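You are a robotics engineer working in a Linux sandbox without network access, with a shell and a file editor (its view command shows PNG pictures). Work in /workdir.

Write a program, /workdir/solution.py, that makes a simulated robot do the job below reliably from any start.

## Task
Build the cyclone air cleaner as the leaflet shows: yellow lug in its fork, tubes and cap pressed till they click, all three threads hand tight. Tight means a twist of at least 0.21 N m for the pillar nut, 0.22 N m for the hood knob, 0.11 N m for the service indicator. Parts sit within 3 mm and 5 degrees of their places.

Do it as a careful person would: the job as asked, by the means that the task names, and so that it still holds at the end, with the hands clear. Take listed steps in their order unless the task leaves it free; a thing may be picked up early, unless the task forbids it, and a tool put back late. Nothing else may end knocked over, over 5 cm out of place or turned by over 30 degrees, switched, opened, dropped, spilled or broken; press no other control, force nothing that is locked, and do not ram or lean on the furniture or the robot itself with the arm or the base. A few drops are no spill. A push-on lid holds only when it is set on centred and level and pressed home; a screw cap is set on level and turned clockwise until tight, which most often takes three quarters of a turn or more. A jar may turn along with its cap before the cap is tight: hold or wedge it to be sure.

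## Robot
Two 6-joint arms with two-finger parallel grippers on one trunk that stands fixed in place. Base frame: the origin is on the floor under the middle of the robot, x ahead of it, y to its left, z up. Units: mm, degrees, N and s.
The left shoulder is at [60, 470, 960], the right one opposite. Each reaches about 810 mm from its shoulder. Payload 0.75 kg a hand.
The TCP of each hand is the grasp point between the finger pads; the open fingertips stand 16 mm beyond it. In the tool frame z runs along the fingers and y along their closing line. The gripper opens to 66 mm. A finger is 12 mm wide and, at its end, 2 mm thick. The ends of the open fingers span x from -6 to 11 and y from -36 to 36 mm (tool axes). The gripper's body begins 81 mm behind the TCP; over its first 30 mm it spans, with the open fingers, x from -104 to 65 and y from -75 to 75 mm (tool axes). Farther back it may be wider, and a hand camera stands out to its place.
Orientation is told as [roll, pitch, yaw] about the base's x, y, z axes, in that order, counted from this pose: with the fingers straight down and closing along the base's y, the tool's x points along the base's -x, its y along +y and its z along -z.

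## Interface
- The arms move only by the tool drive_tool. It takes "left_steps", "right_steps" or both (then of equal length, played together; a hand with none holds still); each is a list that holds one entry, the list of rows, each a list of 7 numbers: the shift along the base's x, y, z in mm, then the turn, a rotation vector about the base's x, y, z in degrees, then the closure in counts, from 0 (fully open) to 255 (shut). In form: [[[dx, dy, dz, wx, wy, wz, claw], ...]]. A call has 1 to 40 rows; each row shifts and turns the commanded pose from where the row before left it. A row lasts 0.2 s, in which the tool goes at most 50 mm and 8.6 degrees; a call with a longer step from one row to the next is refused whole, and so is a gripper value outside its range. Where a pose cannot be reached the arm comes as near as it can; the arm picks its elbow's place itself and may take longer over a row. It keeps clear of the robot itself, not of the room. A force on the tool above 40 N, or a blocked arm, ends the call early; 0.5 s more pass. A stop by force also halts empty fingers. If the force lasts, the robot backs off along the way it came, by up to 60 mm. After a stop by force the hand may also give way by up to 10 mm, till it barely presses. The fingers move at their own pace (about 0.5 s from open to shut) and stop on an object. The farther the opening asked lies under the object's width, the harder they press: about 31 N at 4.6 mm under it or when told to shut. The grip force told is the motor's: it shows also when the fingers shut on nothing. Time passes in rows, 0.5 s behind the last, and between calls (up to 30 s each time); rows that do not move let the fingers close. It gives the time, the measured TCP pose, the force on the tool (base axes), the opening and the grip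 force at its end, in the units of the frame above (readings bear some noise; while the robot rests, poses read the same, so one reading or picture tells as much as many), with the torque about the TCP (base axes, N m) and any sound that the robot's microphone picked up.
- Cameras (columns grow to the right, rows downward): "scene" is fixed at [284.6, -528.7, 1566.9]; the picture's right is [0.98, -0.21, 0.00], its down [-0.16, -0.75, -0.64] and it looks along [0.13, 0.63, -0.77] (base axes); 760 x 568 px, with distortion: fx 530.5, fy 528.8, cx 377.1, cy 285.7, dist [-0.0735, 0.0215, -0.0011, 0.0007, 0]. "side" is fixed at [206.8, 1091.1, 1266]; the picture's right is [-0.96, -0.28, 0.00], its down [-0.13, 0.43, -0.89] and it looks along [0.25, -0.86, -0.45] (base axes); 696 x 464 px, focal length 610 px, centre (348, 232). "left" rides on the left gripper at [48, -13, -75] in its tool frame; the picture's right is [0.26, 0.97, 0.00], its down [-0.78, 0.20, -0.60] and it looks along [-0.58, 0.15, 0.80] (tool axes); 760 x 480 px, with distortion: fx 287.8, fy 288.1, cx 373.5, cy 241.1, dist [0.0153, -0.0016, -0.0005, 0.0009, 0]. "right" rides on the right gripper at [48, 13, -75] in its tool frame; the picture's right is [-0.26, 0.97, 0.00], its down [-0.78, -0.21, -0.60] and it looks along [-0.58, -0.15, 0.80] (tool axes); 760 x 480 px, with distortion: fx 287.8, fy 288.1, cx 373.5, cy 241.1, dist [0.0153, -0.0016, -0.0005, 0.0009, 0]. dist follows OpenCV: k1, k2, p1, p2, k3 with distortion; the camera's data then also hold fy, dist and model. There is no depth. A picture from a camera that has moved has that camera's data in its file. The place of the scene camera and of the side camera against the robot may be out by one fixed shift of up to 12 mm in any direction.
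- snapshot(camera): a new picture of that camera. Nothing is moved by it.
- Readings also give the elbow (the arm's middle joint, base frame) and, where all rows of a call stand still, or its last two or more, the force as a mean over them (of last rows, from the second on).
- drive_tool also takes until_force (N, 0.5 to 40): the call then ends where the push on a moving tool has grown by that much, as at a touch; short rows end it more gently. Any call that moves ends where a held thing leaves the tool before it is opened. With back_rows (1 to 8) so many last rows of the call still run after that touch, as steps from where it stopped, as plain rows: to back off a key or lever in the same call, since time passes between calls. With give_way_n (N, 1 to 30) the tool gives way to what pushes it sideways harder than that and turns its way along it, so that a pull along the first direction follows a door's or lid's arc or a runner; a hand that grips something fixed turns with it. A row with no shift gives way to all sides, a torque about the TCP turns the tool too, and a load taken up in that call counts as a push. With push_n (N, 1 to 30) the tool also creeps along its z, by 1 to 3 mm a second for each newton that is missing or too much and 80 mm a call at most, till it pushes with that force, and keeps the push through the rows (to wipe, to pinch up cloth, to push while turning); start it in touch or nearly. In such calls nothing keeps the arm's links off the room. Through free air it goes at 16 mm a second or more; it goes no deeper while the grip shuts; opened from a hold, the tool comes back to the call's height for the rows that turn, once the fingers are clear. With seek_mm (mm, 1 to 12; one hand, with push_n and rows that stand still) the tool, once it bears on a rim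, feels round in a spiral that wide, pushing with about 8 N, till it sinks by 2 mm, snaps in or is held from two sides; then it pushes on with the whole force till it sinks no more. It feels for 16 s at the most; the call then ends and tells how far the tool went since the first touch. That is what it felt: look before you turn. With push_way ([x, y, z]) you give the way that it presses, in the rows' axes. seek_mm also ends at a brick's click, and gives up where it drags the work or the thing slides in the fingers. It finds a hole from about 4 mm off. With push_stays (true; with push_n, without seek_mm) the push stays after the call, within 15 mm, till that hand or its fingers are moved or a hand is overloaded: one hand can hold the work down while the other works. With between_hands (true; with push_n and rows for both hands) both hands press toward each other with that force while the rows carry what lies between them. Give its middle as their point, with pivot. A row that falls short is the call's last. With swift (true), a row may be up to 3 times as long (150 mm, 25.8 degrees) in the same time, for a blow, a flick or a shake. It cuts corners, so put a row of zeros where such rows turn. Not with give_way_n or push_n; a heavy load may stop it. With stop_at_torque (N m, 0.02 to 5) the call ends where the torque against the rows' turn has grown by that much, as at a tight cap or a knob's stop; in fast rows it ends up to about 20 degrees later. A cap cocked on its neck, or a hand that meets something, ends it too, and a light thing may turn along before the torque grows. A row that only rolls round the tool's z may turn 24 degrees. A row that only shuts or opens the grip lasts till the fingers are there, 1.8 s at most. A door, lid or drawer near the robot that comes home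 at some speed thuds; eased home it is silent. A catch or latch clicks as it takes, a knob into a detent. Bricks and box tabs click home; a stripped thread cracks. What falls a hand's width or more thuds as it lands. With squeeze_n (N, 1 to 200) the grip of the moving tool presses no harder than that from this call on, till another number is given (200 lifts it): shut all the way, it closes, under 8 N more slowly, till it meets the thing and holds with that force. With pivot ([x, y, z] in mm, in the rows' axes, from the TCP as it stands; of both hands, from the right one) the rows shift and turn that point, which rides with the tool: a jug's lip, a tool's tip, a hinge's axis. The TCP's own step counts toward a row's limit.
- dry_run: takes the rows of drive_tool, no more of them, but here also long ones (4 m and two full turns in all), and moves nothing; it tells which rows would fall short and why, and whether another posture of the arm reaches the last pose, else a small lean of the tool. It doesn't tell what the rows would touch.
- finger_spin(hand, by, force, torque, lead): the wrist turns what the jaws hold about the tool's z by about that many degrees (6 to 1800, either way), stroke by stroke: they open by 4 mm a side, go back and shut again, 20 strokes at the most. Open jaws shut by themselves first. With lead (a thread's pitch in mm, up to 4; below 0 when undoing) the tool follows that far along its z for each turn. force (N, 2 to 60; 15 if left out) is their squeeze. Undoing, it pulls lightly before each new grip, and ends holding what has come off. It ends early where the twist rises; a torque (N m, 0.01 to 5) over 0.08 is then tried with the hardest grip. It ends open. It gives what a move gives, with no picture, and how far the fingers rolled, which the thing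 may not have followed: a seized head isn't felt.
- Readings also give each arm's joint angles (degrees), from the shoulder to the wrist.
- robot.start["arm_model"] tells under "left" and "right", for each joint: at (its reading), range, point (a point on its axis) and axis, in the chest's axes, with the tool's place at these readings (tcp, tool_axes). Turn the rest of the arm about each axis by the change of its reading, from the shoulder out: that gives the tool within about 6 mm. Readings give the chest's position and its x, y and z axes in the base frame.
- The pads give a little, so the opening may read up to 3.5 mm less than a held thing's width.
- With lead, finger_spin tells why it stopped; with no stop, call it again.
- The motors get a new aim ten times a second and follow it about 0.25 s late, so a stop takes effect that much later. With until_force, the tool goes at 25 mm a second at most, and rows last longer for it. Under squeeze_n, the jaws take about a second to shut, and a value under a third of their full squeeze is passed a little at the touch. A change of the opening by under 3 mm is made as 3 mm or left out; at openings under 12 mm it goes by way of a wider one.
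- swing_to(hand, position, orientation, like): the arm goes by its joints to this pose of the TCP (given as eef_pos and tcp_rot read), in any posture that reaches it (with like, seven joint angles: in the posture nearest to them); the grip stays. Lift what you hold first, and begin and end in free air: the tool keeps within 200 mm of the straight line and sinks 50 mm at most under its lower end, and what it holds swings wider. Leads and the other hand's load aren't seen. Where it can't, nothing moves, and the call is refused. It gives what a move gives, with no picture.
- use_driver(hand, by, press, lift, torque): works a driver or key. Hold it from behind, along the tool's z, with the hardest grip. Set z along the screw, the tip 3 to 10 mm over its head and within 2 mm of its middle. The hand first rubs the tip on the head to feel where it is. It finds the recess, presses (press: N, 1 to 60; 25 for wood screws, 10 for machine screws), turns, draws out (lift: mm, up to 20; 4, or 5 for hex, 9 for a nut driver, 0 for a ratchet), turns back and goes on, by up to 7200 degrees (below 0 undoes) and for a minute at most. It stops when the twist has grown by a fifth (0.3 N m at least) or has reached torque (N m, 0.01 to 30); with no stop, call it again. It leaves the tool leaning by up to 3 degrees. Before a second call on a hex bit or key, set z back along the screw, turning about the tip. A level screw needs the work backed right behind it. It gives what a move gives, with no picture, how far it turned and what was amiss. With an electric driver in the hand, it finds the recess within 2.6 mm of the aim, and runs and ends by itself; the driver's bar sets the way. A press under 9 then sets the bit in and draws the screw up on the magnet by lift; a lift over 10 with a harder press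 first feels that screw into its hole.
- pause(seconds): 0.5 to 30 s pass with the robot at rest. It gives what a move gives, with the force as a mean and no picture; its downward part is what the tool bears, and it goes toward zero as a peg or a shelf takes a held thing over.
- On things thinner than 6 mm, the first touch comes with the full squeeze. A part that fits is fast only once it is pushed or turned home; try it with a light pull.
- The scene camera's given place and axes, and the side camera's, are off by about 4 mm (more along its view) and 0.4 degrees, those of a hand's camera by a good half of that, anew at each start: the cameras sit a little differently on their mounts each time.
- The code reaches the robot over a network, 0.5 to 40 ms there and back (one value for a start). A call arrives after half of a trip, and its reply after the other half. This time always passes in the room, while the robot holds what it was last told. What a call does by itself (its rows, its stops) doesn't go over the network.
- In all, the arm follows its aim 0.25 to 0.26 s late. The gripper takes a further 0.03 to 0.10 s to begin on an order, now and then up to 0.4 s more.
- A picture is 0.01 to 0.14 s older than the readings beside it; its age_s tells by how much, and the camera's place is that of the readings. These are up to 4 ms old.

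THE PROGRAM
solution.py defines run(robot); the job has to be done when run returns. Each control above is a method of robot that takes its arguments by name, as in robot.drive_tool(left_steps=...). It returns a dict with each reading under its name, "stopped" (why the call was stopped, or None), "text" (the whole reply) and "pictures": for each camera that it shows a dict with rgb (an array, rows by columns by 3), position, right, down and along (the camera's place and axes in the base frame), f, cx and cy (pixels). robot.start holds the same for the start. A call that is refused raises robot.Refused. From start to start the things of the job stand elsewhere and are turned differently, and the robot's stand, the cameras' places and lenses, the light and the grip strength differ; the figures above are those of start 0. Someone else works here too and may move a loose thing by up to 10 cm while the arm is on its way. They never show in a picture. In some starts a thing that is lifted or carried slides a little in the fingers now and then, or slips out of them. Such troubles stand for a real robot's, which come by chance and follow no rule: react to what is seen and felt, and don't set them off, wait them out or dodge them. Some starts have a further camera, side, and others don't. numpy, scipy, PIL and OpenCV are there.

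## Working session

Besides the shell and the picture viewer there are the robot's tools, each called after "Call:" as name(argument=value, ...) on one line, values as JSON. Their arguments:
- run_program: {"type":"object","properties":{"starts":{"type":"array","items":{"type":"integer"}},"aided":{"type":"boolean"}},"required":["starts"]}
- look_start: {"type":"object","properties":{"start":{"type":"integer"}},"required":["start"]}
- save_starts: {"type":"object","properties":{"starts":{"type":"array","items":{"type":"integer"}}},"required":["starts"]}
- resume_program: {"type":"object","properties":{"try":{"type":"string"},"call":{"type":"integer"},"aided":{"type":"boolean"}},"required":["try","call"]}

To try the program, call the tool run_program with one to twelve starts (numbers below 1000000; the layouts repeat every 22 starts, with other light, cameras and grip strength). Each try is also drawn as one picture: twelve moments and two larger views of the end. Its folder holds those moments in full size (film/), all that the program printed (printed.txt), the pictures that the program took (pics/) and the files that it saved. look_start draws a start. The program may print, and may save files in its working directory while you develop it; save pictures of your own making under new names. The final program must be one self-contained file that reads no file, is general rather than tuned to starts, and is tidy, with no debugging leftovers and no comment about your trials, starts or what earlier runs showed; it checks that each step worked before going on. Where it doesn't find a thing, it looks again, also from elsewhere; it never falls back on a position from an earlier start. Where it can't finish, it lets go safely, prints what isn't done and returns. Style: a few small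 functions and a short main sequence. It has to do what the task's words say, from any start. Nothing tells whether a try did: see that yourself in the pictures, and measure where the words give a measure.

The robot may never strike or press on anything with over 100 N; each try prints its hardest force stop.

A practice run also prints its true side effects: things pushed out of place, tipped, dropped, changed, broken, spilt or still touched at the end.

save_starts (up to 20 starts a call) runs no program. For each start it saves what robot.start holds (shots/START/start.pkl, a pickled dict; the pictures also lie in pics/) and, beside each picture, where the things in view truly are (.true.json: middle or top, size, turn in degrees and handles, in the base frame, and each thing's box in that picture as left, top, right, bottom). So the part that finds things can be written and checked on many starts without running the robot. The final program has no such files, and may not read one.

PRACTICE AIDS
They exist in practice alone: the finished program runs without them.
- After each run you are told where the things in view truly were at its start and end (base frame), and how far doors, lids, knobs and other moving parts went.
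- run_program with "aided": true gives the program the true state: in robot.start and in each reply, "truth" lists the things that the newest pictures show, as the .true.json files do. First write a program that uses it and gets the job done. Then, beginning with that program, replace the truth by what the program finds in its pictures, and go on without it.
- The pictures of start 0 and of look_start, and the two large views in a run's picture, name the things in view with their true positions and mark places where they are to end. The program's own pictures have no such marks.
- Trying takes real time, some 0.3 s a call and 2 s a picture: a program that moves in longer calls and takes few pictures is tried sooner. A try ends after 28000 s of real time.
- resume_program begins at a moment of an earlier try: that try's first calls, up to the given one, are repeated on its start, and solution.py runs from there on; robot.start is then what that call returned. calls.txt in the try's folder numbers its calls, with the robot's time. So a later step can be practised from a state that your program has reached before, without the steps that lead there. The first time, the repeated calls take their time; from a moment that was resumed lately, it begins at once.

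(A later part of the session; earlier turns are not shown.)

```bash
cd /workdir/dev; cat src/60_bench.py src/70_plan.py
```

```text
# ---------------------------------------------------------------- the bench: what is where, and how to get around it

CORNERS = (210, -560), (900, 880)
# Survey poses: a point, and the tool's lean, roll and sway there.
SURVEY = {
    "left": [(320, 680, 950, 15, -135, -15), (430, 180, 1090, 15, -135, 25), (300, 540, 1070, 0, -95, 15),
             (470, 470, 1050, -20, -70, 5), (230, 600, 1130, -10, -10, -25), (270, 210, 1070, -10, 25, 10),
             (470, 410, 1020, 30, 90, -25), (560, 280, 1040, 10, 100, -20), (250, 310, 1070, 25, 125, -5),
             (530, 590, 1110, 30, 140, 15)],
    "right": [(460, -410, 1110, -10, 135, 20), (520, -120, 980, 25, 140, -10), (360, -400, 1000, 15, 110, -10),
              (460, -370, 960, 20, 50, 20), (450, -330, 1110, -5, 40, -20), (240, -360, 1130, 0, -10, 5),
              (440, -160, 1070, 10, -65, 25), (270, -210, 1080, 30, -55, -10), (450, -370, 1020, 25, -135, 25),
              (430, -10, 940, 30, -135, -5)]}


@cache
def hand_points(gap):
    """Points on the fingers, and points on the gripper's body and wrist, in the tool frame."""
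    fingers = []
    for z in (16, 10, 3, -6, -18, -32, -48, -64):
        low, high, inner, outer = (np.interp(-z, -FINGER[:, 0], column) for column in FINGER[:, 1:].T)
        across = np.array([inner, outer]) + gap / 2
        fingers.append(grid(np.linspace(low, high, 3), np.r_[across, -across], [z]))
    body = [grid(np.linspace(-104, 65, 8), np.linspace(-75, 75, 7), [-81]),
            grid(np.linspace(-112, 65, 5), (-75, 0, 75), (-115, -150)), grid((-35, 35), (-35, 35), (-190, -230))]
    return np.vstack(fingers), np.vstack(body)


def strain(arm, poses):
    """Joint angles for tool poses, and how awkward each posture is: infinitely so where it is out of reach."""
    q, possible = inverse(arm.side, poses)
    cost = (2 * ramp(q[..., 2], 60, 25) ** 2 + (q[..., 3] / 80) ** 2 + 0.3 * (q[..., 5] / 120) ** 2
            + ramp(q[..., 4], 40, 14) + ramp(q[..., 4], 100, 116)
            + 4 * ramp(q[..., 1], 60, 69) + 2 * ramp(q[..., 2], 130, 150) + 2 * ramp(abs(q[..., 5]), 145, 164))
    return q, np.where(possible, cost, np.inf)


class Bench:
    """Both arms and all that they have seen."""

    def __init__(self, robot):
        self.arms = self.left, self.right = Arm(robot, "left"), Arm(robot, "right")
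        self.parts, self.fitted, self.reserved, self.steps = [], [], [], STEPS

    def go_home(self, arm):
        self.travel(arm, forward(arm.side, arm.home))

    def tour(self):
        """Pictures of the whole bench from both hands; poses too near to a known part are left out."""
        views = []
        for arm in self.arms:
            for *point, lean, roll, sway in SURVEY[arm.name]:
                pose = outward(arm.side, point, lean, roll, sway)
                with suppress(Trouble):
                    if not self.parts or self.hand_rooms(arm, pose, arm.gap).min() > 25:
                        self.travel(arm, pose)
                        views.append(arm.look())
        return views

    def survey(self):
        """Calibrate the arms and find all parts; those that are not clearly seen count as lost."""
        views = self.tour()
        pairs, corners = matches(views), CORNERS
        self.level = calibrate(self.arms, views, pairs)
        self.chart = Chart(views, self.level, *corners)
        for kind in SHAPES:
            if kind == "cap":
                self.level = sharpen(self.arms, views, pairs, self.parts, self.level)
                self.chart = Chart(views, self.level, *corners)
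            count = 6 if kind == "tube" else 1
            unseen = [placed(kind, (480, 0, self.level - 200)) for _ in range(count)]
            self.parts += (self.chart.find(kind, self.parts, count) + unseen)[:count]
        self.map_out()
        self.find_lug(views)
        for part in self.parts:
            part.quality *= part.quality > 0.3

    def map_out(self):
        """Note the stretch of bench that the parts stand on, in the rack's axes, and how high the things behind may be."""
        rims = np.vstack([part.rims for part in self.parts if part.quality > 0.38])
        self.area = np.quantile(apply(inv(self.part("rack").pose), rims)[:, :2], (0, 1), axis=0) + [(0, 0), (0, 70)]
        behind = self.chart.cells[..., 0] > rims[:, 0].min() + 110
        depth = CELL * cv2.distanceTransform(self.chart.clutter(self.parts) * behind, cv2.DIST_L2, 3)
        self.skyline = np.where(depth > 0, np.minimum(6 + 2.2 * depth, 290), 0) * np.maximum.accumulate(self.chart.bench, 0)

    def find_lug(self, views):
        """The head looks much the same every sixth of a turn: take the turn that has yellow where the lug should be."""
        head = self.part("head")
        votes = lug_votes(head, views, self.others(head))
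        note('lug', votes)  # DEV
        if np.diff(np.sort(votes))[-1] < 0.8:
            with suppress(Trouble):
                votes += lug_votes(head, self.look_at(head, 4, 230), self.others(head))
        head.pose = head.pose @ turn("z", 60 * votes.argmax())

    def part(self, kind):
        return next((part for part in self.parts if part.kind == kind), None)

    def others(self, *parts):
        return [part for part in self.parts if part not in parts]

    @property
    def relay(self):
        """The spot on the rack that both hands reach."""
        return apply(self.part("rack").pose, (0, 70, 18))[0]

    @property
    def assembly(self):
        return [self.part("canister"), *self.fitted]

    def loose(self):
        return [part for part in self.others(*self.fitted) if part.kind in HOLDS]

    @contextmanager
    def keeping_clear(self, shapes):
        """Meanwhile nothing is set down where these shapes are."""
        before, self.reserved = self.reserved, self.reserved + shapes
        try:
            yield
        finally:
            self.reserved = before

    def move_assembly(self, part, pose):
        change = moved(part.pose, between(part.pose, pose) * [1, 1, 0, 0, 0, part.kind != "hood"]) @ inv(part.pose)
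        for member in self.assembly:
            member.pose = change @ member.pose

    def follow(self, part, views, quality):
        """Where a part of the assembly is seen well enough, move the whole assembly to where that part is seen."""
        spread = (20, 20, 0.3, 0.01, 0.01, 10 if part.kind in ("canister", "head") else 0.01)
        seen = fit(part, views, self.others(part), spread)
        note('  follow', part.kind, 'q %.2f' % seen.quality, between(part.pose, seen.pose)[[0, 1, 5]])  # DEV
        if seen.quality > quality:
            self.move_assembly(part, seen.pose)
        return seen.quality > quality

    def room(self, points, *ignored, limit=50):
        """How far points are from the parts, the clutter and the robot's stand, up to a limit."""
        flat = points.reshape(-1, 3)
        skyline = self.chart.at(self.skyline, flat)
        room = np.where(skyline > 0, (flat[:, 2] - self.level - skyline) / 2, limit).clip(max=limit)
        room = np.minimum(room, np.maximum(flat[:, 0] - 205, flat[:, 2] - 840))
        low, high = flat.min(0), flat.max(0)
        for part in self.others(*ignored):
            middle = part.middle
            if norm(middle - middle.clip(low, high)) < part.size + limit:
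                near = np.flatnonzero(np.square(flat - middle) @ np.ones(3) < np.square(part.size + room.clip(0)))
                room[near] = np.minimum(room[near], part.distance(flat[near]))
        return room.reshape(points.shape[:-1])

    def hand_rooms(self, arm, poses, gap, *ignored, limit=30):
        """The room that the fingers, the hand and the forearm each have in these poses; fingertips may touch the bench."""
        fingers, body = (apply(poses, points) for points in hand_points(round(gap)))
        wrist = apply(poses, [(0, 0, -HAND)])
        forearm = wrist + unit(shoulder(arm.side) + 100 * UP - wrist) * np.arange(40, 200, 30)[:, None]
        rooms = [self.room(points, *ignored, limit=limit + margin).min(-1) - margin
                 for points, margin in ((fingers, 0), (body, 8), (forearm, 40))]
        return np.array([*rooms, 8 * (fingers[..., 2].min(-1) - self.level + 1), body[..., 2].min(-1) - self.level - 4])

    def travel(self, arm, pose):
        """Swing to a pose, by way of higher ones where something is in the way; the other arm goes home first."""
        other = self.right if arm is self.left else self.left
        if abs(other.q - other.home).max() > 10 and not np.allclose(pose, forward(arm.side, arm.home)):
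            self.go_home(other)
        ends, routes = (arm.q, inverse(arm.side, pose)[0]), []
        if not self.parts:
            return arm.swing(ends[1])
        for rises in sorted(itertools.product((0, 50, 110, 180, 260), repeat=2), key=sum):
            stops = [ends[0], *(arm.raised(q, rise) for q, rise in zip(ends, rises) if rise), ends[1]]
            poses = forward(arm.side, np.vstack([np.linspace(a, b, int(abs(a - b).max() / 2.5) + 6)
                                                 for a, b in itertools.pairwise(stops)]))
            rooms = self.hand_rooms(arm, poses, arm.gap, arm.held)
            if arm.held:
                load = apply(poses @ arm.grasp, Part(arm.held.kind, np.eye(4)).rims[::3])
                rooms = np.vstack([rooms, self.room(load, arm.held).min(-1), load[..., 2].min(-1) - self.level])
            away = norm(poses[:, None, :3, 3] - poses[[0, -1], :3, 3], axis=-1)
            wanted = np.minimum(rooms[:, None, [0, -1]] - 4 + 0.15 * away, 28).min(-1)
            routes.append((((rooms - wanted) / (8 + wanted.clip(0))).min(), stops))
            if routes[-1][0] > -0.1:
                break
        spare, stops = max(routes, key=lambda route: route[0])
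        if spare < -0.9:
            raise Trouble("there is no free way for the arm")
        for q in stops[1:]:
            arm.swing(q)

    def viewpoints(self, arm, part, distance):
        """Tool poses that show a part above the fingers from this far, their costs and their sight lines."""
        turns = grid((-20, 0, 20, 40, 55), range(-150, 151, 30), (-25, 0, 25))
        focus = apply(arm.mount, distance * unit(np.array([0, -0.38, 1])))[0]
        poses = outward(arm.side, part.middle, *turns.T) @ shift(-focus)
        q, cost = strain(arm, poses)
        q, poses, cost = q[cost < 9], poses[cost < 9], cost[cost < 9]
        eyes = (poses @ arm.mount)[:, :3, 3]
        sight = unit(part.middle - eyes)
        top = part.middle + UP * abs(part.pose[2, 2]) * part.height / 2
        hidden = cast(self.others(part), eyes, unit(top - eyes))[0] < norm(top - eyes, axis=1) - 5
        cost += 4 * hidden + 3 * (1 + sight[:, 2]) + abs(q - arm.q).max(1) / 200
        return poses, np.where(self.hand_rooms(arm, poses, arm.gap).min(0) > 18, cost, np.inf), sight

    def look_at(self, part, count, distance, arm=None):
        """Pictures of a part from several sides, by default with the nearer arm."""
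        arm = arm or min(self.arms, key=lambda arm: norm(part.middle - shoulder(arm.side)))
        options = [self.viewpoints(arm, part, distance + more) for more in (0, 60, 140)]
        poses, cost, sight = map(np.concatenate, zip(*[(p, c + 1.5 * k, s) for k, (p, c, s) in enumerate(options)]))
        views = []
        for _ in range(count + 3):
            if len(views) < count and np.isfinite(cost).any():
                best = cost.argmin()
                cost = cost + 5 * ramp(norm(sight - sight[best], axis=1), 0.8, 0)
                with suppress(Trouble):
                    self.travel(arm, poses[best])
                    views.append(arm.look())
        if not views:
            raise Trouble(f"the {part.kind} is out of the cameras' reach")
        return views

    def surface(self, place, *ignored):
        """The height of whatever is topmost at a place."""
        return self.level + max(400 - cast(self.others(*ignored), [(*place, self.level + 400)], -UP)[0][0], 0)

    def spot(self, part, views, corners):
        """The best fit of a part: within these corners of the bench, on top of the assembly, or askew where it was left."""
        chart, others = Chart(views, self.level, *corners, self.chart), self.others(part)
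        found = chart.find(part.kind, others)
        if part.kind == "tube" and not any(seen.quality > 0.38 for seen in found):
            found += chart.choose(tubes_on(self.part("rack"), views, others), others)
        stud = self.part("canister").middle[:2]
        deck = self.surface(stud + (30, 0), part)
        if deck > self.level + 30 and part.kind in HOLDS:
            found += Chart(views, deck, stud - 150, stud + 150, self.chart).find(part.kind, others)
            found = [seen for seen in found if seen.middle[2] < deck or norm(seen.middle[:2] - stud) < 80]
        left = fit(part, best_views(views, part, others), others, (10, 10, 10, 15, 15, 15))
        left.quality -= 0.03
        return max([*found, left if left.quality > 0.37 else Part(part.kind, part.pose)], key=lambda seen: seen.quality)

    def search_assembly(self, part):
        """Find the assembly anew by one of its large parts, which is tried from places all around."""
        views, steps = self.look_at(part, 3, 290, self.left), range(-100, 101, 20)

        def seen(pose):
            members = {member: Part(member.kind, pose @ inv(part.pose) @ member.pose) for member in self.assembly}
            return fit(members.pop(part), views, [*members.values()], (20, 20, 0.3, 0.01, 0.01, 3), reaches=(12, 7, 3, 1))

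        best = max((seen(seen(pose).pose) for pose in shift(grid(steps, steps, [0])) @ part.pose), key=lambda at: at.quality)
        if best.quality < 0.18:
            raise Trouble(f"the {part.kind} is nowhere to be seen")
        part.quality = best.quality
        self.move_assembly(part, best.pose)

    def search(self, part):
        """Find a part that is not where it was thought to be: nearby, or else anywhere on the bench."""
        if self.fitted and part in self.assembly:
            return self.search_assembly(part)
        place, reach = part.middle[:2], 125 + part.size
        views = self.look_at(placed("washer", (*place, self.surface(place, part) + 15)), 4, 300)
        seen = self.spot(part, views, (place - reach, place + reach))
        note('SEARCH', tell(seen), true(part.kind, seen.middle))  # DEV
        if seen.quality < 0.34:
            views += self.tour()
            seen = self.spot(part, views, CORNERS)
            note('SEARCH ALL', tell(seen))  # DEV
        part.quality = 0
        if seen.quality < 0.18:
            raise Trouble(f"the {part.kind} is nowhere to be seen")
        part.pose, part.quality = seen.pose, seen.quality
        if part.kind == "head":
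            self.find_lug(views)


# ---------------------------------------------------------------- choosing grips and places

PALM = grid((-104, 65), (-75, 75), [-81], [1])
SKEWS = (0, -12, 12, -24, 24, -36, 36, -48, 48)
LEANS = (0, 10, 20, 30, 38, 45, 52, 60, 75, 90, 105, 120, 135)


@dataclass
class Hold:
    """How a kind of part is gripped: the pads' height for a grip along and across its axis, its width there, and
    how far the hand may lean off the axis."""
    along: float
    across: float
    width: float
    lean: float
    weight: float = 0
    squeeze: float = 200


HOLDS = {"cap": Hold(7.5, 8, 48.6, 45), "indicator": Hold(30, 28, 26, 135), "safety element": Hold(46, 38, 52, 135, 0.04),
         "main element": Hold(74, 77, 34, 52, 0.15), "washer": Hold(0, 0, 30, 38, squeeze=10),
         "nut": Hold(18, 12, 30, 135, 0.1), "head": Hold(72, 72, 26, 52, 0.15), "tube": Hold(34, 32, 27, 135),
         "hood": Hold(27, 28, 36, 52, 0.08), "knob": Hold(11, 11, 36, 135)}


@dataclass(order=True)
class Move:
    """A way to carry a part: the arm, the tool's pose in the part's frame, the part's pose at the end, and the angle
    by which the closing fingers have to turn the part."""
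    cost: float = np.inf
    part: Part = field(default=None, compare=False)
    arm: Arm = field(default=None, compare=False)
    grip: np.ndarray = field(default=None, compare=False)
    goal: np.ndarray = field(default=None, compare=False)
    skew: float = 0


def pinch(kind, lean):
    """The tool's pose in a part's frame that pinches it across its axis, leaning off the axis by an angle."""
    tips = 0.5 + 5 * (abs(np.sin(np.radians(lean))) + abs(np.cos(np.radians(lean))))
    height = HOLDS[kind].along if abs(lean) < 25 else HOLDS[kind].across
    deeper = 3 * ramp(abs(90 - abs(lean)), 45, 25)
    return shift(0, 0, max(height, tips)) @ turn("y", lean) @ DOWN @ shift(deeper * UP - PAD)


def grips(part, most):
    """The grips that lean off the part's axis by so much at most; beyond 90 degrees, also those from end to end."""
    found = [pinch(part.kind, lean) for lean in sorted({*LEANS, *np.negative(LEANS)}, key=abs) if abs(lean) <= most]
    if most > 90 and part.height < 50:
        found += [shift(0, 0, part.height / 2) @ turn("x", side) @ shift(-PAD) for side in (-90, 90)]
    return found


def grip_width(part, grip):
    return part.height if abs(grip[2, 1]) > 0.7 else HOLDS[part.kind].width


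def opening(part, grip, skew=0):
    return min(66, grip_width(part, grip) + 11 + 0.6 * abs(skew))


def skewed(part, grip, skew):
    """The part's pose after it has been turned on the bench about the spot that the pads grip."""
    spot = apply(part.pose @ grip, PAD)[0]
    return shift(spot) @ turn("z", skew) @ shift(-spot) @ part.pose


def pose_cost(bench, arm, poses, gap=None, *ignored, margin=0):
    """How awkward tool poses are; with a gap given, also how cramped they and the way into them are."""
    cost = (tilt(-poses) / 60) ** 2 + (poses[..., 2, 1] / 0.2) ** 2
    cost[(cost > 8) | ((poses[..., 2, :] @ PALM.T).min(-1) < bench.level + 2)] = np.inf
    if np.isfinite(cost).any():
        cost[cost < 9] += strain(arm, poses[cost < 9])[1]
    if gap is not None and np.isfinite(cost).any():
        room = bench.hand_rooms(arm, poses[np.isfinite(cost)], gap, *ignored, limit=12).min(0) - margin
        cost[np.isfinite(cost)] += np.where(room > -3.5, 5 * np.exp(-room.clip(-4) / 3), np.inf)
    if gap is not None and np.isfinite(cost).any():
        approach = apply(poses[np.isfinite(cost)], hand_points(0)[1] - 50 * UP)
        cost[np.isfinite(cost)] += 12 * ramp(bench.room(approach, *ignored, limit=10).min(-1), 10, 0)
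    return cost


def hands(bench, part):
    return list(itertools.product(bench.arms, grips(part, HOLDS[part.kind].lean)))


def taking_costs(bench, part, *ignored, skews=SKEWS):
    """What it costs to take a part, for each arm and grip, each skew and each turn about the part's axis."""
    skews = skews if abs(part.pose[2, 2]) < 0.5 and part.height < 50 else [0]

    def costs(arm, grip, skew):
        poses = skewed(part, grip, skew) @ SPINS @ grip
        missed = sum(4 * ramp(norm((poses - miss) * [1, 1, 1, 0.02], axis=(1, 2)), 0.9, 0) for miss in part.misses)
        odd = abs(skew) / 3 + 3 * abs(grip[2, 1])
        return pose_cost(bench, arm, poses, opening(part, grip, skew), part, *ignored) + missed + odd

    return np.array([[costs(arm, grip, skew) for skew in skews] for arm, grip in hands(bench, part)])


def fitting_costs(bench, part, step):
    """What it costs to set a part in, for each arm and grip and each turn; on a thread, the wrist needs room to turn."""
    costs = np.full((len(hands(bench, part)), len(SPINS)), np.inf)
    for k, grip in enumerate(grips(part, step.lean)):
        poses = step.seat(bench) @ SPINS @ grip
        q, arriving = strain(bench.left, shift(step.above * UP) @ poses)
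        wound = 0 if step.lean else 9 * ramp(q[:, 5], 80, 30)
        margin = 4 if part.kind == "tube" else 0
        costs[k] = pose_cost(bench, bench.left, poses, opening(part, grip), part, margin=margin) + arriving / 2 + wound
    return costs


def fitting_move(bench, part, step):
    """The best way for the left arm to carry a part straight to its seat; only the head has to arrive in one turn."""
    costs = taking_costs(bench, part, skews=[0])[:, 0, :, None] + fitting_costs(bench, part, step)[:, None]
    if part.kind == "head":
        costs[:, ~np.eye(len(SPINS), dtype=bool)] = np.inf
    hand, i, j = np.unravel_index(costs.argmin(), costs.shape)
    arm, grip = hands(bench, part)[hand]
    return Move(costs.min(), part, arm, SPINS[i] @ grip, step.seat(bench) @ SPINS[j] @ inv(SPINS[i]))


def free_spots(bench, part, radius):
    """Well-spread spots on the bench or the rack where a part can be set down, and what speaks against each."""
    rack, spots = bench.part("rack"), grid(range(220, 760, 12), range(-420, 760, 12), [bench.level])
    inset = ((apply(inv(rack.pose), spots)[:, None, :2] - bench.area) * [[1], [-1]]).min((1, 2))
    deck = apply(rack.pose, grid([0], [54] if radius > 40 else (6, 32, 58, 84, 110), [18]))
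    inside = inset > 25 + radius / 2
    spots, brink = np.vstack([spots[inside], deck]), np.r_[ramp(inset[inside], 90, 30), np.zeros(len(deck))]
    column, on_rack = spots[:, None] + np.outer((2, 15, 40), UP), spots[:, 2] > bench.level + 9
    room = np.where(on_rack, *(bench.room(column, part, ground, limit=150).min(1) for ground in (rack, None))) - radius
    room = np.min([room, *(ghost.distance(spots * [1, 1, 0] + (bench.level + 2) * UP) - radius for ghost in bench.reserved)], 0)
    tower = norm((spots - bench.part("canister").middle)[:, :2], axis=1) - radius
    cost, chosen = 0.5 * on_rack + 1.5 * brink + 2 * ramp(room, 45, 8) + 1.5 * ramp(tower, 180, 100), []
    for k in np.argsort(cost + abs(spots[:, 1]) / 150):
        if room[k] > 8 and (norm(spots[chosen] - spots[k], axis=1) > 24 + abs(spots[k, 1]) / 6).all():
            chosen.append(k)
    return spots[chosen], cost[chosen]


def resting_places(bench, part):
    """Poses in which a part can wait, standing or lying, and the toll for a stop in each."""
    places, tolls = [], []
    if part.kind != "indicator":
        spots, cost = free_spots(bench, part, part.radius)
        places, tolls = [shift(spots)], [cost + 2 * (part.kind == "tube")]
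    if part.kind in ("tube", "nut", "indicator", "knob"):
        lean, height = next(way for way in RESTING[part.kind] if way[0] % 180)
        spots, cost = free_spots(bench, part, min(part.size, 46))
        places.append((shift(spots)[:, None] @ SPINS[::2] @ placed(part.kind, (0, 0, height), 0, lean).pose).reshape(-1, 4, 4))
        tolls.append(np.repeat(cost, len(SPINS[::2])))
    return np.concatenate(places), np.concatenate(tolls) + 3


def hop_costs(first, costs, tolls, extra=0):
    """The least cost between one end of a part's journey and each resting place, with up to two stops between them."""
    least = (costs + first).min(1) + extra
    for _ in range(2):
        least = np.minimum(least, (costs + (costs + (least + tolls)[:, None]).min(0)).min(1))
    return least


def parking_move(bench, part, for_long=False):
    """The first move of the cheapest journey to a part's seat on which it is set down and taken anew at least once.

    Resting places are only checked for room once they turn out to lie on that journey.
    """
    step = next(step for step in bench.steps[len(bench.fitted):] if step.kind == part.kind)
    options, (places, tolls) = hands(bench, part), resting_places(bench, part)
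    taking, last = taking_costs(bench, part), fitting_costs(bench, part, step).min(1)
    if last.min() > 9:
        last[:len(grips(part, step.lean))] = 5
    turns = np.stack([pose_cost(bench, arm, places[:, None] @ (SPINS @ grip)) for arm, grip in options], 1)
    first, endwise, unchecked = taking.min((1, 2)), [1.5 * abs(grip[2, 1]) for _, grip in options], np.ones(len(places), bool)
    lingering = 9 * for_long * ramp(norm(places[:, :3, 3] - bench.relay, axis=1) - part.size, 170, 80)
    while len(places):
        costs = turns.min(2) + endwise
        onward = tolls + hop_costs(last, costs, tolls)
        through = hop_costs(first, costs, tolls, lingering) + onward
        batch = [k for k in np.argsort(through) if unchecked[k] and through[k] < through.min() + 0.5][:12]
        if not batch:
            costs += first + (onward + lingering)[:, None]
            place, hand = np.unravel_index(costs.argmin(), costs.shape)
            (arm, grip), (skew, i) = options[hand], divmod(taking[hand].argmin(), len(SPINS))
            goal = places[place] @ SPINS[turns[place, hand].argmin()] @ inv(SPINS[i])
            return Move(costs.min(), part, arm, SPINS[i] @ grip, goal, SKEWS[skew])
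        for hand, (arm, grip) in enumerate(options):
            turns[batch, hand] = pose_cost(bench, arm, places[batch, None] @ (SPINS @ grip), opening(part, grip), part)
        unchecked[batch] = False
    return Move()
```

```bash
cd /workdir/dev; cat src/75_handle.py src/77_fetch.py
```

```text
# ---------------------------------------------------------------- taking and putting down

def close_on(bench, move):
    """Put the open fingers around a part, off centre if it is cramped, and shut them; tells whether they hold it."""
    arm, part, grip = move.arm, move.part, move.grip
    part.pose = skewed(part, grip, move.skew)
    ways = [(part.pose @ grip @ shift(0, aside, 0), opening(part, grip, move.skew) - less)
            for aside, less in ((0, 0), (-1.5, 0), (1.5, 0), (-3, 0), (3, 0), (0, 5))]
    pose, gap = max(ways, key=lambda way: min(bench.hand_rooms(arm, *way, part).min().round(), 2))
    arm.grip(gap)
    arm.settle(pose @ shift(0, 0, -26), 2.5)
    if part.kind == "washer":
        arm.settle(shift(3 * UP) @ pose, 1.3, step=10)
        arm.glide(shift(-UP) @ pose)
    else:
        arm.settle(pose, 1.3, step=10)
    arm.grip(0, squeeze_n=HOLDS[part.kind].squeeze)
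    off = between(inv(grip), inv(arm.pose) @ part.pose)
    note('  gap', arm.gap, 'grasp off', off)  # DEV
    if not (20 < arm.gap < 52 if move.skew else -6 < arm.gap - grip_width(part, grip) < 3):
        part.misses += (pose,)
        draw_back(arm, opening(part, grip))
        return False
    arm.held, arm.load, arm.taken_at = part, HOLDS[part.kind].weight, pose
    arm.grasp = moved(inv(grip), off * [1, 0, 1, 0, 1, 0])
    return True


def draw_back(arm, gap):
    arm.grip(max(gap, arm.gap + 8))
    arm.held, arm.load = None, 0
    arm.glide(arm.backed_off(arm.pose, 50), 15)
    arm.grip(66)


def let_go(arm):
    arm.held.pose = arm.pose @ arm.grasp
    draw_back(arm, opening(arm.held, inv(arm.grasp)))


def take(bench, move):
    """Have a last look at a part from just over it, and grip it unless it has moved; where that fails, find it anew."""
    arm, part = move.arm, move.part
    pose, hover = skewed(part, move.grip, move.skew) @ move.grip, 35 + part.radius
    corridor = np.array([arm.backed_off(pose, distance) for distance in np.linspace(hover, 135, 6)])
    if part.kind == "nut" and bench.hand_rooms(arm, corridor, 66, part).min() > 8:
        bench.travel(arm, corridor[-1])
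        arm.glide(corridor[0], 15)
    else:
        bench.travel(arm, corridor[0])
    views, others = [arm.look()], bench.others(part)
    seen, *flipped = (fit(guess, views, others, (20, 20, 1, 2, 2, 30))
                      for guess in (rightly_turned(part, views, others), *flips(part)))
    if flipped: note('  flips %.2f' % seen.quality, *['%.2f' % f.quality for f in flipped])  # DEV
    seen = next((other for other in flipped if other.quality > seen.quality + 0.04), seen)
    note('  hover q %.2f' % seen.quality, seen.middle - part.middle, true(part.kind, part.middle))  # DEV
    if seen.quality > 0.15:
        spin = between(part.pose, seen.pose)[3:] @ seen.pose[:3, 2] * (part.kind != "head")
        planned, part.pose = part.pose, seen.pose @ turn("z", -spin)
        if norm(between(planned, part.pose)) > 12:
            return False
        if close_on(bench, move):
            return True
    bench.search(part)
    return False


def check_hand(bench, arm, view):
    """See how the part really sits in the fingers, as it was taken or slid; returns how well it is seen."""
    part = arm.held
    part.pose = rightly_turned(Part(part.kind, view.tool @ arm.grasp), [view], bench.others(part)).pose
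    tipping = 0.2 if part.kind == "washer" else 8
    firm, slid = (fit(part, [view], bench.others(part), spread, view.tool[:3, :3], reaches) for spread, reaches in (
        ((0.7, 0.2, 0.3, 0.2, 0.5, 0.2), (3, 2, 1, 1)), ((4, 0.3, 3, 0.3, tipping, 0.3), (8, 5, 3, 2, 1, 1))))
    seen = slid if slid.quality > 1.1 * firm.quality + 0.03 else firm
    note('in hand q %.2f %.2f' % (firm.quality, slid.quality), *[between(arm.grasp, inv(view.tool) @ s.pose) for s in (firm, slid)], tell(seen), true(part.kind, seen.middle))  # DEV
    if seen.quality > 0.12:
        part.pose, arm.grasp = seen.pose, inv(view.tool) @ seen.pose
    return seen.quality


def check_way_up(bench, arm, view, quality):
    """Make sure that the held part would not be seen much better the other way up."""
    for guess in flips(arm.held):
        seen = fit(guess, [view], bench.others(arm.held), (4, 0.3, 3, 0.3, 8, 0.3), view.tool[:3, :3])
        note('  flip in hand %.2f %.2f' % (quality, seen.quality))  # DEV
        if seen.quality > quality + 0.12:
            arm.grasp = inv(view.tool) @ seen.pose
            raise Trouble(f"the {arm.held.kind} is held the wrong way up")


def bring(bench, arm, pose):
    """Lift the held part, off the pillar if it is on it, carry it to a little over a pose, and look."""
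    place = (arm.pose @ arm.grasp - bench.part("canister").pose)[:3, 3]
    rise = max(215 - place[2], 0) if norm(place[:2]) < 25 else 50
    arm.glide(forward(arm.side, arm.raised(arm.q, rise)), 10)
    bench.travel(arm, forward(arm.side, arm.raised(inverse(arm.side, pose @ inv(arm.grasp))[0], 25)))
    view = arm.look()
    check_way_up(bench, arm, view, check_hand(bench, arm, view))
    return view


def set_down(bench, arm, goal):
    bring(bench, arm, shift(10 * UP) @ goal)
    arm.settle(shift(8 * UP) @ goal @ inv(arm.grasp), 2)
    arm.glide(shift(-UP) @ goal @ inv(arm.grasp), 4)
    note('  down', between(goal, arm.pose @ arm.grasp), arm.force)  # DEV
    let_go(arm)


def park(bench, move):
    """Set a part down where it is easier to take."""
    note('PARK', tell(move.part), move.arm.name, 'cost %.1f lean %.0f skew %d ends %d' % (move.cost, tilt(move.grip @ DOWN), move.skew, abs(move.grip[2, 1]) > .5), move.goal[:3, 3], 'tilt %.0f' % tilt(move.goal))  # DEV
    if take(bench, move):
        set_down(bench, move.arm, move.goal)


def put_aside(bench, arm):
    """Set the held part down on a free spot, or else where it was taken."""
    part, grip = arm.held, inv(arm.grasp)
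    goals, costs = resting_places(bench, part)
    goals = (goals[:, None] @ SPINS[::3]).reshape(-1, 4, 4)
    costs = pose_cost(bench, arm, goals @ grip, opening(part, grip), part) + np.repeat(costs, len(SPINS[::3]))
    set_down(bench, arm, goals[costs.argmin()] if np.isfinite(costs).any() else arm.taken_at @ arm.grasp)


def lies_on(upper, lower):
    return upper.middle[2] > lower.middle[2] + 4 and np.isfinite(cast([lower], upper.rims, -UP)[0]).mean() > 0.15


def obstacles(bench, part, move):
    """The parts that lie on this one, that keep the hand from it, or that leave no room to hand it over."""
    near = [other for other in bench.loose() if other is not part]
    near.sort(key=lambda other: other.distance(part.middle))
    yield from (other for other in near if lies_on(other, part))
    cost = taking_costs(bench, part).min()
    if cost > 12:
        yield from (other for other in near[:3] if taking_costs(bench, part, other).min() + 7 < cost)
    if move.cost > cost + 20:
        yield from sorted((other for other in near if other.distance(bench.relay) < 40 + part.radius),
                          key=lambda other: other.distance(bench.relay))


def make_way(bench, part, move=None, waiting=()):
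    """Move a part to a handier place, or first what stands in the way of that; tells whether there was such a move."""
    move = move or parking_move(bench, part, for_long=True)
    for obstacle in obstacles(bench, part, move) if len(waiting) < 2 else ():
        for clearing in ("hood", "cap") if obstacle not in waiting else ():
            with bench.keeping_clear([Part(clearing, shift(*part.middle[:2], bench.level))]):
                if make_way(bench, obstacle, waiting=(*waiting, part)):
                    return True
    if np.isfinite(move.cost):
        park(bench, move)
    return np.isfinite(move.cost)


def fetch(bench, step):
    """Get a part for this step into the left hand, gripped so that it can be fitted; returns the move."""
    for attempt in range(10):
        parts = [part for part in bench.loose() if part.kind == step.kind]
        parts.sort(key=lambda part: norm(part.middle - shoulder(bench.left.side)))
        move = min(Move() if any(lies_on(other, part) for other in bench.loose()) else fitting_move(bench, part, step)
                   for part in parts[:3])
        note('FETCH', tell(move.part or parts[0]), 'cost %.1f' % move.cost, 'lean %.0f' % tilt(move.grip @ DOWN) if move.arm else '')  # DEV
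        if move.cost > 8 + attempt and not move.cost < (detour := parking_move(bench, parts[0])).cost + attempt:
            if not make_way(bench, parts[0], detour):
                bench.search(parts[0])
        elif take(bench, move):
            return move
    raise Trouble(f"the {step.kind} can't be picked up")


def gather(bench):
    """Move the parts that the cleaner, once it has grown tall, would keep the hands from."""
    tower = [Part(step.kind, step.seat(bench)) for step in STEPS]
    for part in 5 * [part for part in bench.loose() if part.kind in ("tube", "hood", "knob")]:
        bench.parts += tower
        cost = taking_costs(bench, part).min()
        cut_off = cost > 5 and cost > taking_costs(bench, part, *tower).min() + 5
        bench.parts = bench.others(*tower)
        if cut_off:
            make_way(bench, part)


# ---------------------------------------------------------------- drawing the canister within reach

def misplacement(bench, poses):
    """By how much the canister's stud, port or outlet is too far off for the left hand to work on from straight above,
    or too near to where that hand has to lean to reach a part behind it."""
    spots = (apply(poses, [(0, 0, 0), (-112.5, 0, 0), (110.5, 0, 0)]) - shoulder(-1))[..., :2]
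    excess = norm(spots, axis=-1) - [500, 560, 580]
    for part in bench.loose():
        way = (part.middle - shoulder(-1))[:2]
        if norm(way) > 650 and part.middle[1] > 20 and part.height < 50:
            excess = np.maximum(excess, [175, 130, 130] - norm(spots - way + 70 * unit(way), axis=-1))
    return excess.max(-1).clip(0)


def in_the_way(bench, path):
    """The things that the canister's plate would run into on its way through these poses."""
    swept = apply(path[1:], grid(np.linspace(-140, 140, 24), np.linspace(-75, 75, 14), [8])).reshape(-1, 3)
    return [part for part in bench.others(bench.part("canister")) if part.distance(swept).min() < 6]


def best_pull(bench):
    """The cheapest way to slide the canister by its rim: the tool's first and last pose, and the canister's poses."""
    canister, best = bench.part("canister"), (np.inf,)
    for heading in range(60, 240, 10):
        way = turn("z", heading)[:3, 0]
        path = shift(np.outer(range(0, 260, 10), way)) @ canister.pose
        path = path[:misplacement(bench, path[1:]).argmin() + 2]
        cost = len(path) / 6 + misplacement(bench, path[-1]) / 3
        cost += sum(99 if part.kind == "rack" else part.size / 25 for part in in_the_way(bench, path))
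        for spin, sway in itertools.product((-90, 90), (0, 10, 20)):
            grip = (shift(canister.pose[:3, 3] + 68 * way + 72 * UP) @ turn("z", heading) @ turn("y", sway)
                    @ turn("z", spin) @ DOWN @ shift(-PAD))
            ends = path[[0, -1]] @ inv(canister.pose) @ grip
            total = cost + sway / 5 + strain(bench.left, ends)[1].sum()
            if total < best[0] and canister.distance(apply(grip, hand_points(26)[0])).min() > 6:
                best = total, ends, path
    if len(best) == 1:
        raise Trouble("the canister is out of reach")
    note('PULL cost %.1f' % best[0], best[2][-1, :2, 3] - canister.pose[:2, 3], 'sway %.0f' % tilt(best[1][0] @ DOWN), [p.kind for p in in_the_way(bench, best[2])])  # DEV
    return best[1:]


def pull(bench, start, end):
    """Pinch the canister's rim, slide it, and look where it has got to."""
    arm, canister = bench.left, bench.part("canister")
    bench.travel(arm, arm.backed_off(start, 55))
    planned = canister.middle
    if not bench.follow(canister, [arm.look()], 0.3):
        return bench.search(canister)
    start = shift(canister.middle - planned) @ start
    arm.grip(26)
    arm.settle(start @ shift(0, 0, -25), 2)
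    arm.settle(start, 2, 10)
    arm.grip(0)
    arm.glide(end, 5)
    canister.pose = shift((arm.pose - start)[:3, 3] * [1, 1, 0]) @ canister.pose
    arm.swing(arm.q)
    draw_back(arm, 26)
    if not bench.follow(canister, bench.look_at(canister, 2, 260, arm), 0.35):
        bench.search(canister)


def pull_closer(bench):
    """Clear the way, and slide the canister to where the left hand can work on it."""
    canister = bench.part("canister")
    for _ in range(4):
        if misplacement(bench, canister.pose) < 15:
            break
        ends, path = best_pull(bench)
        with bench.keeping_clear([Part("canister", pose) for pose in path[::-3]]):
            for _ in range(12):
                if not any(make_way(bench, part) for part in in_the_way(bench, path) if part.kind in HOLDS):
                    break
        pull(bench, *ends)
```

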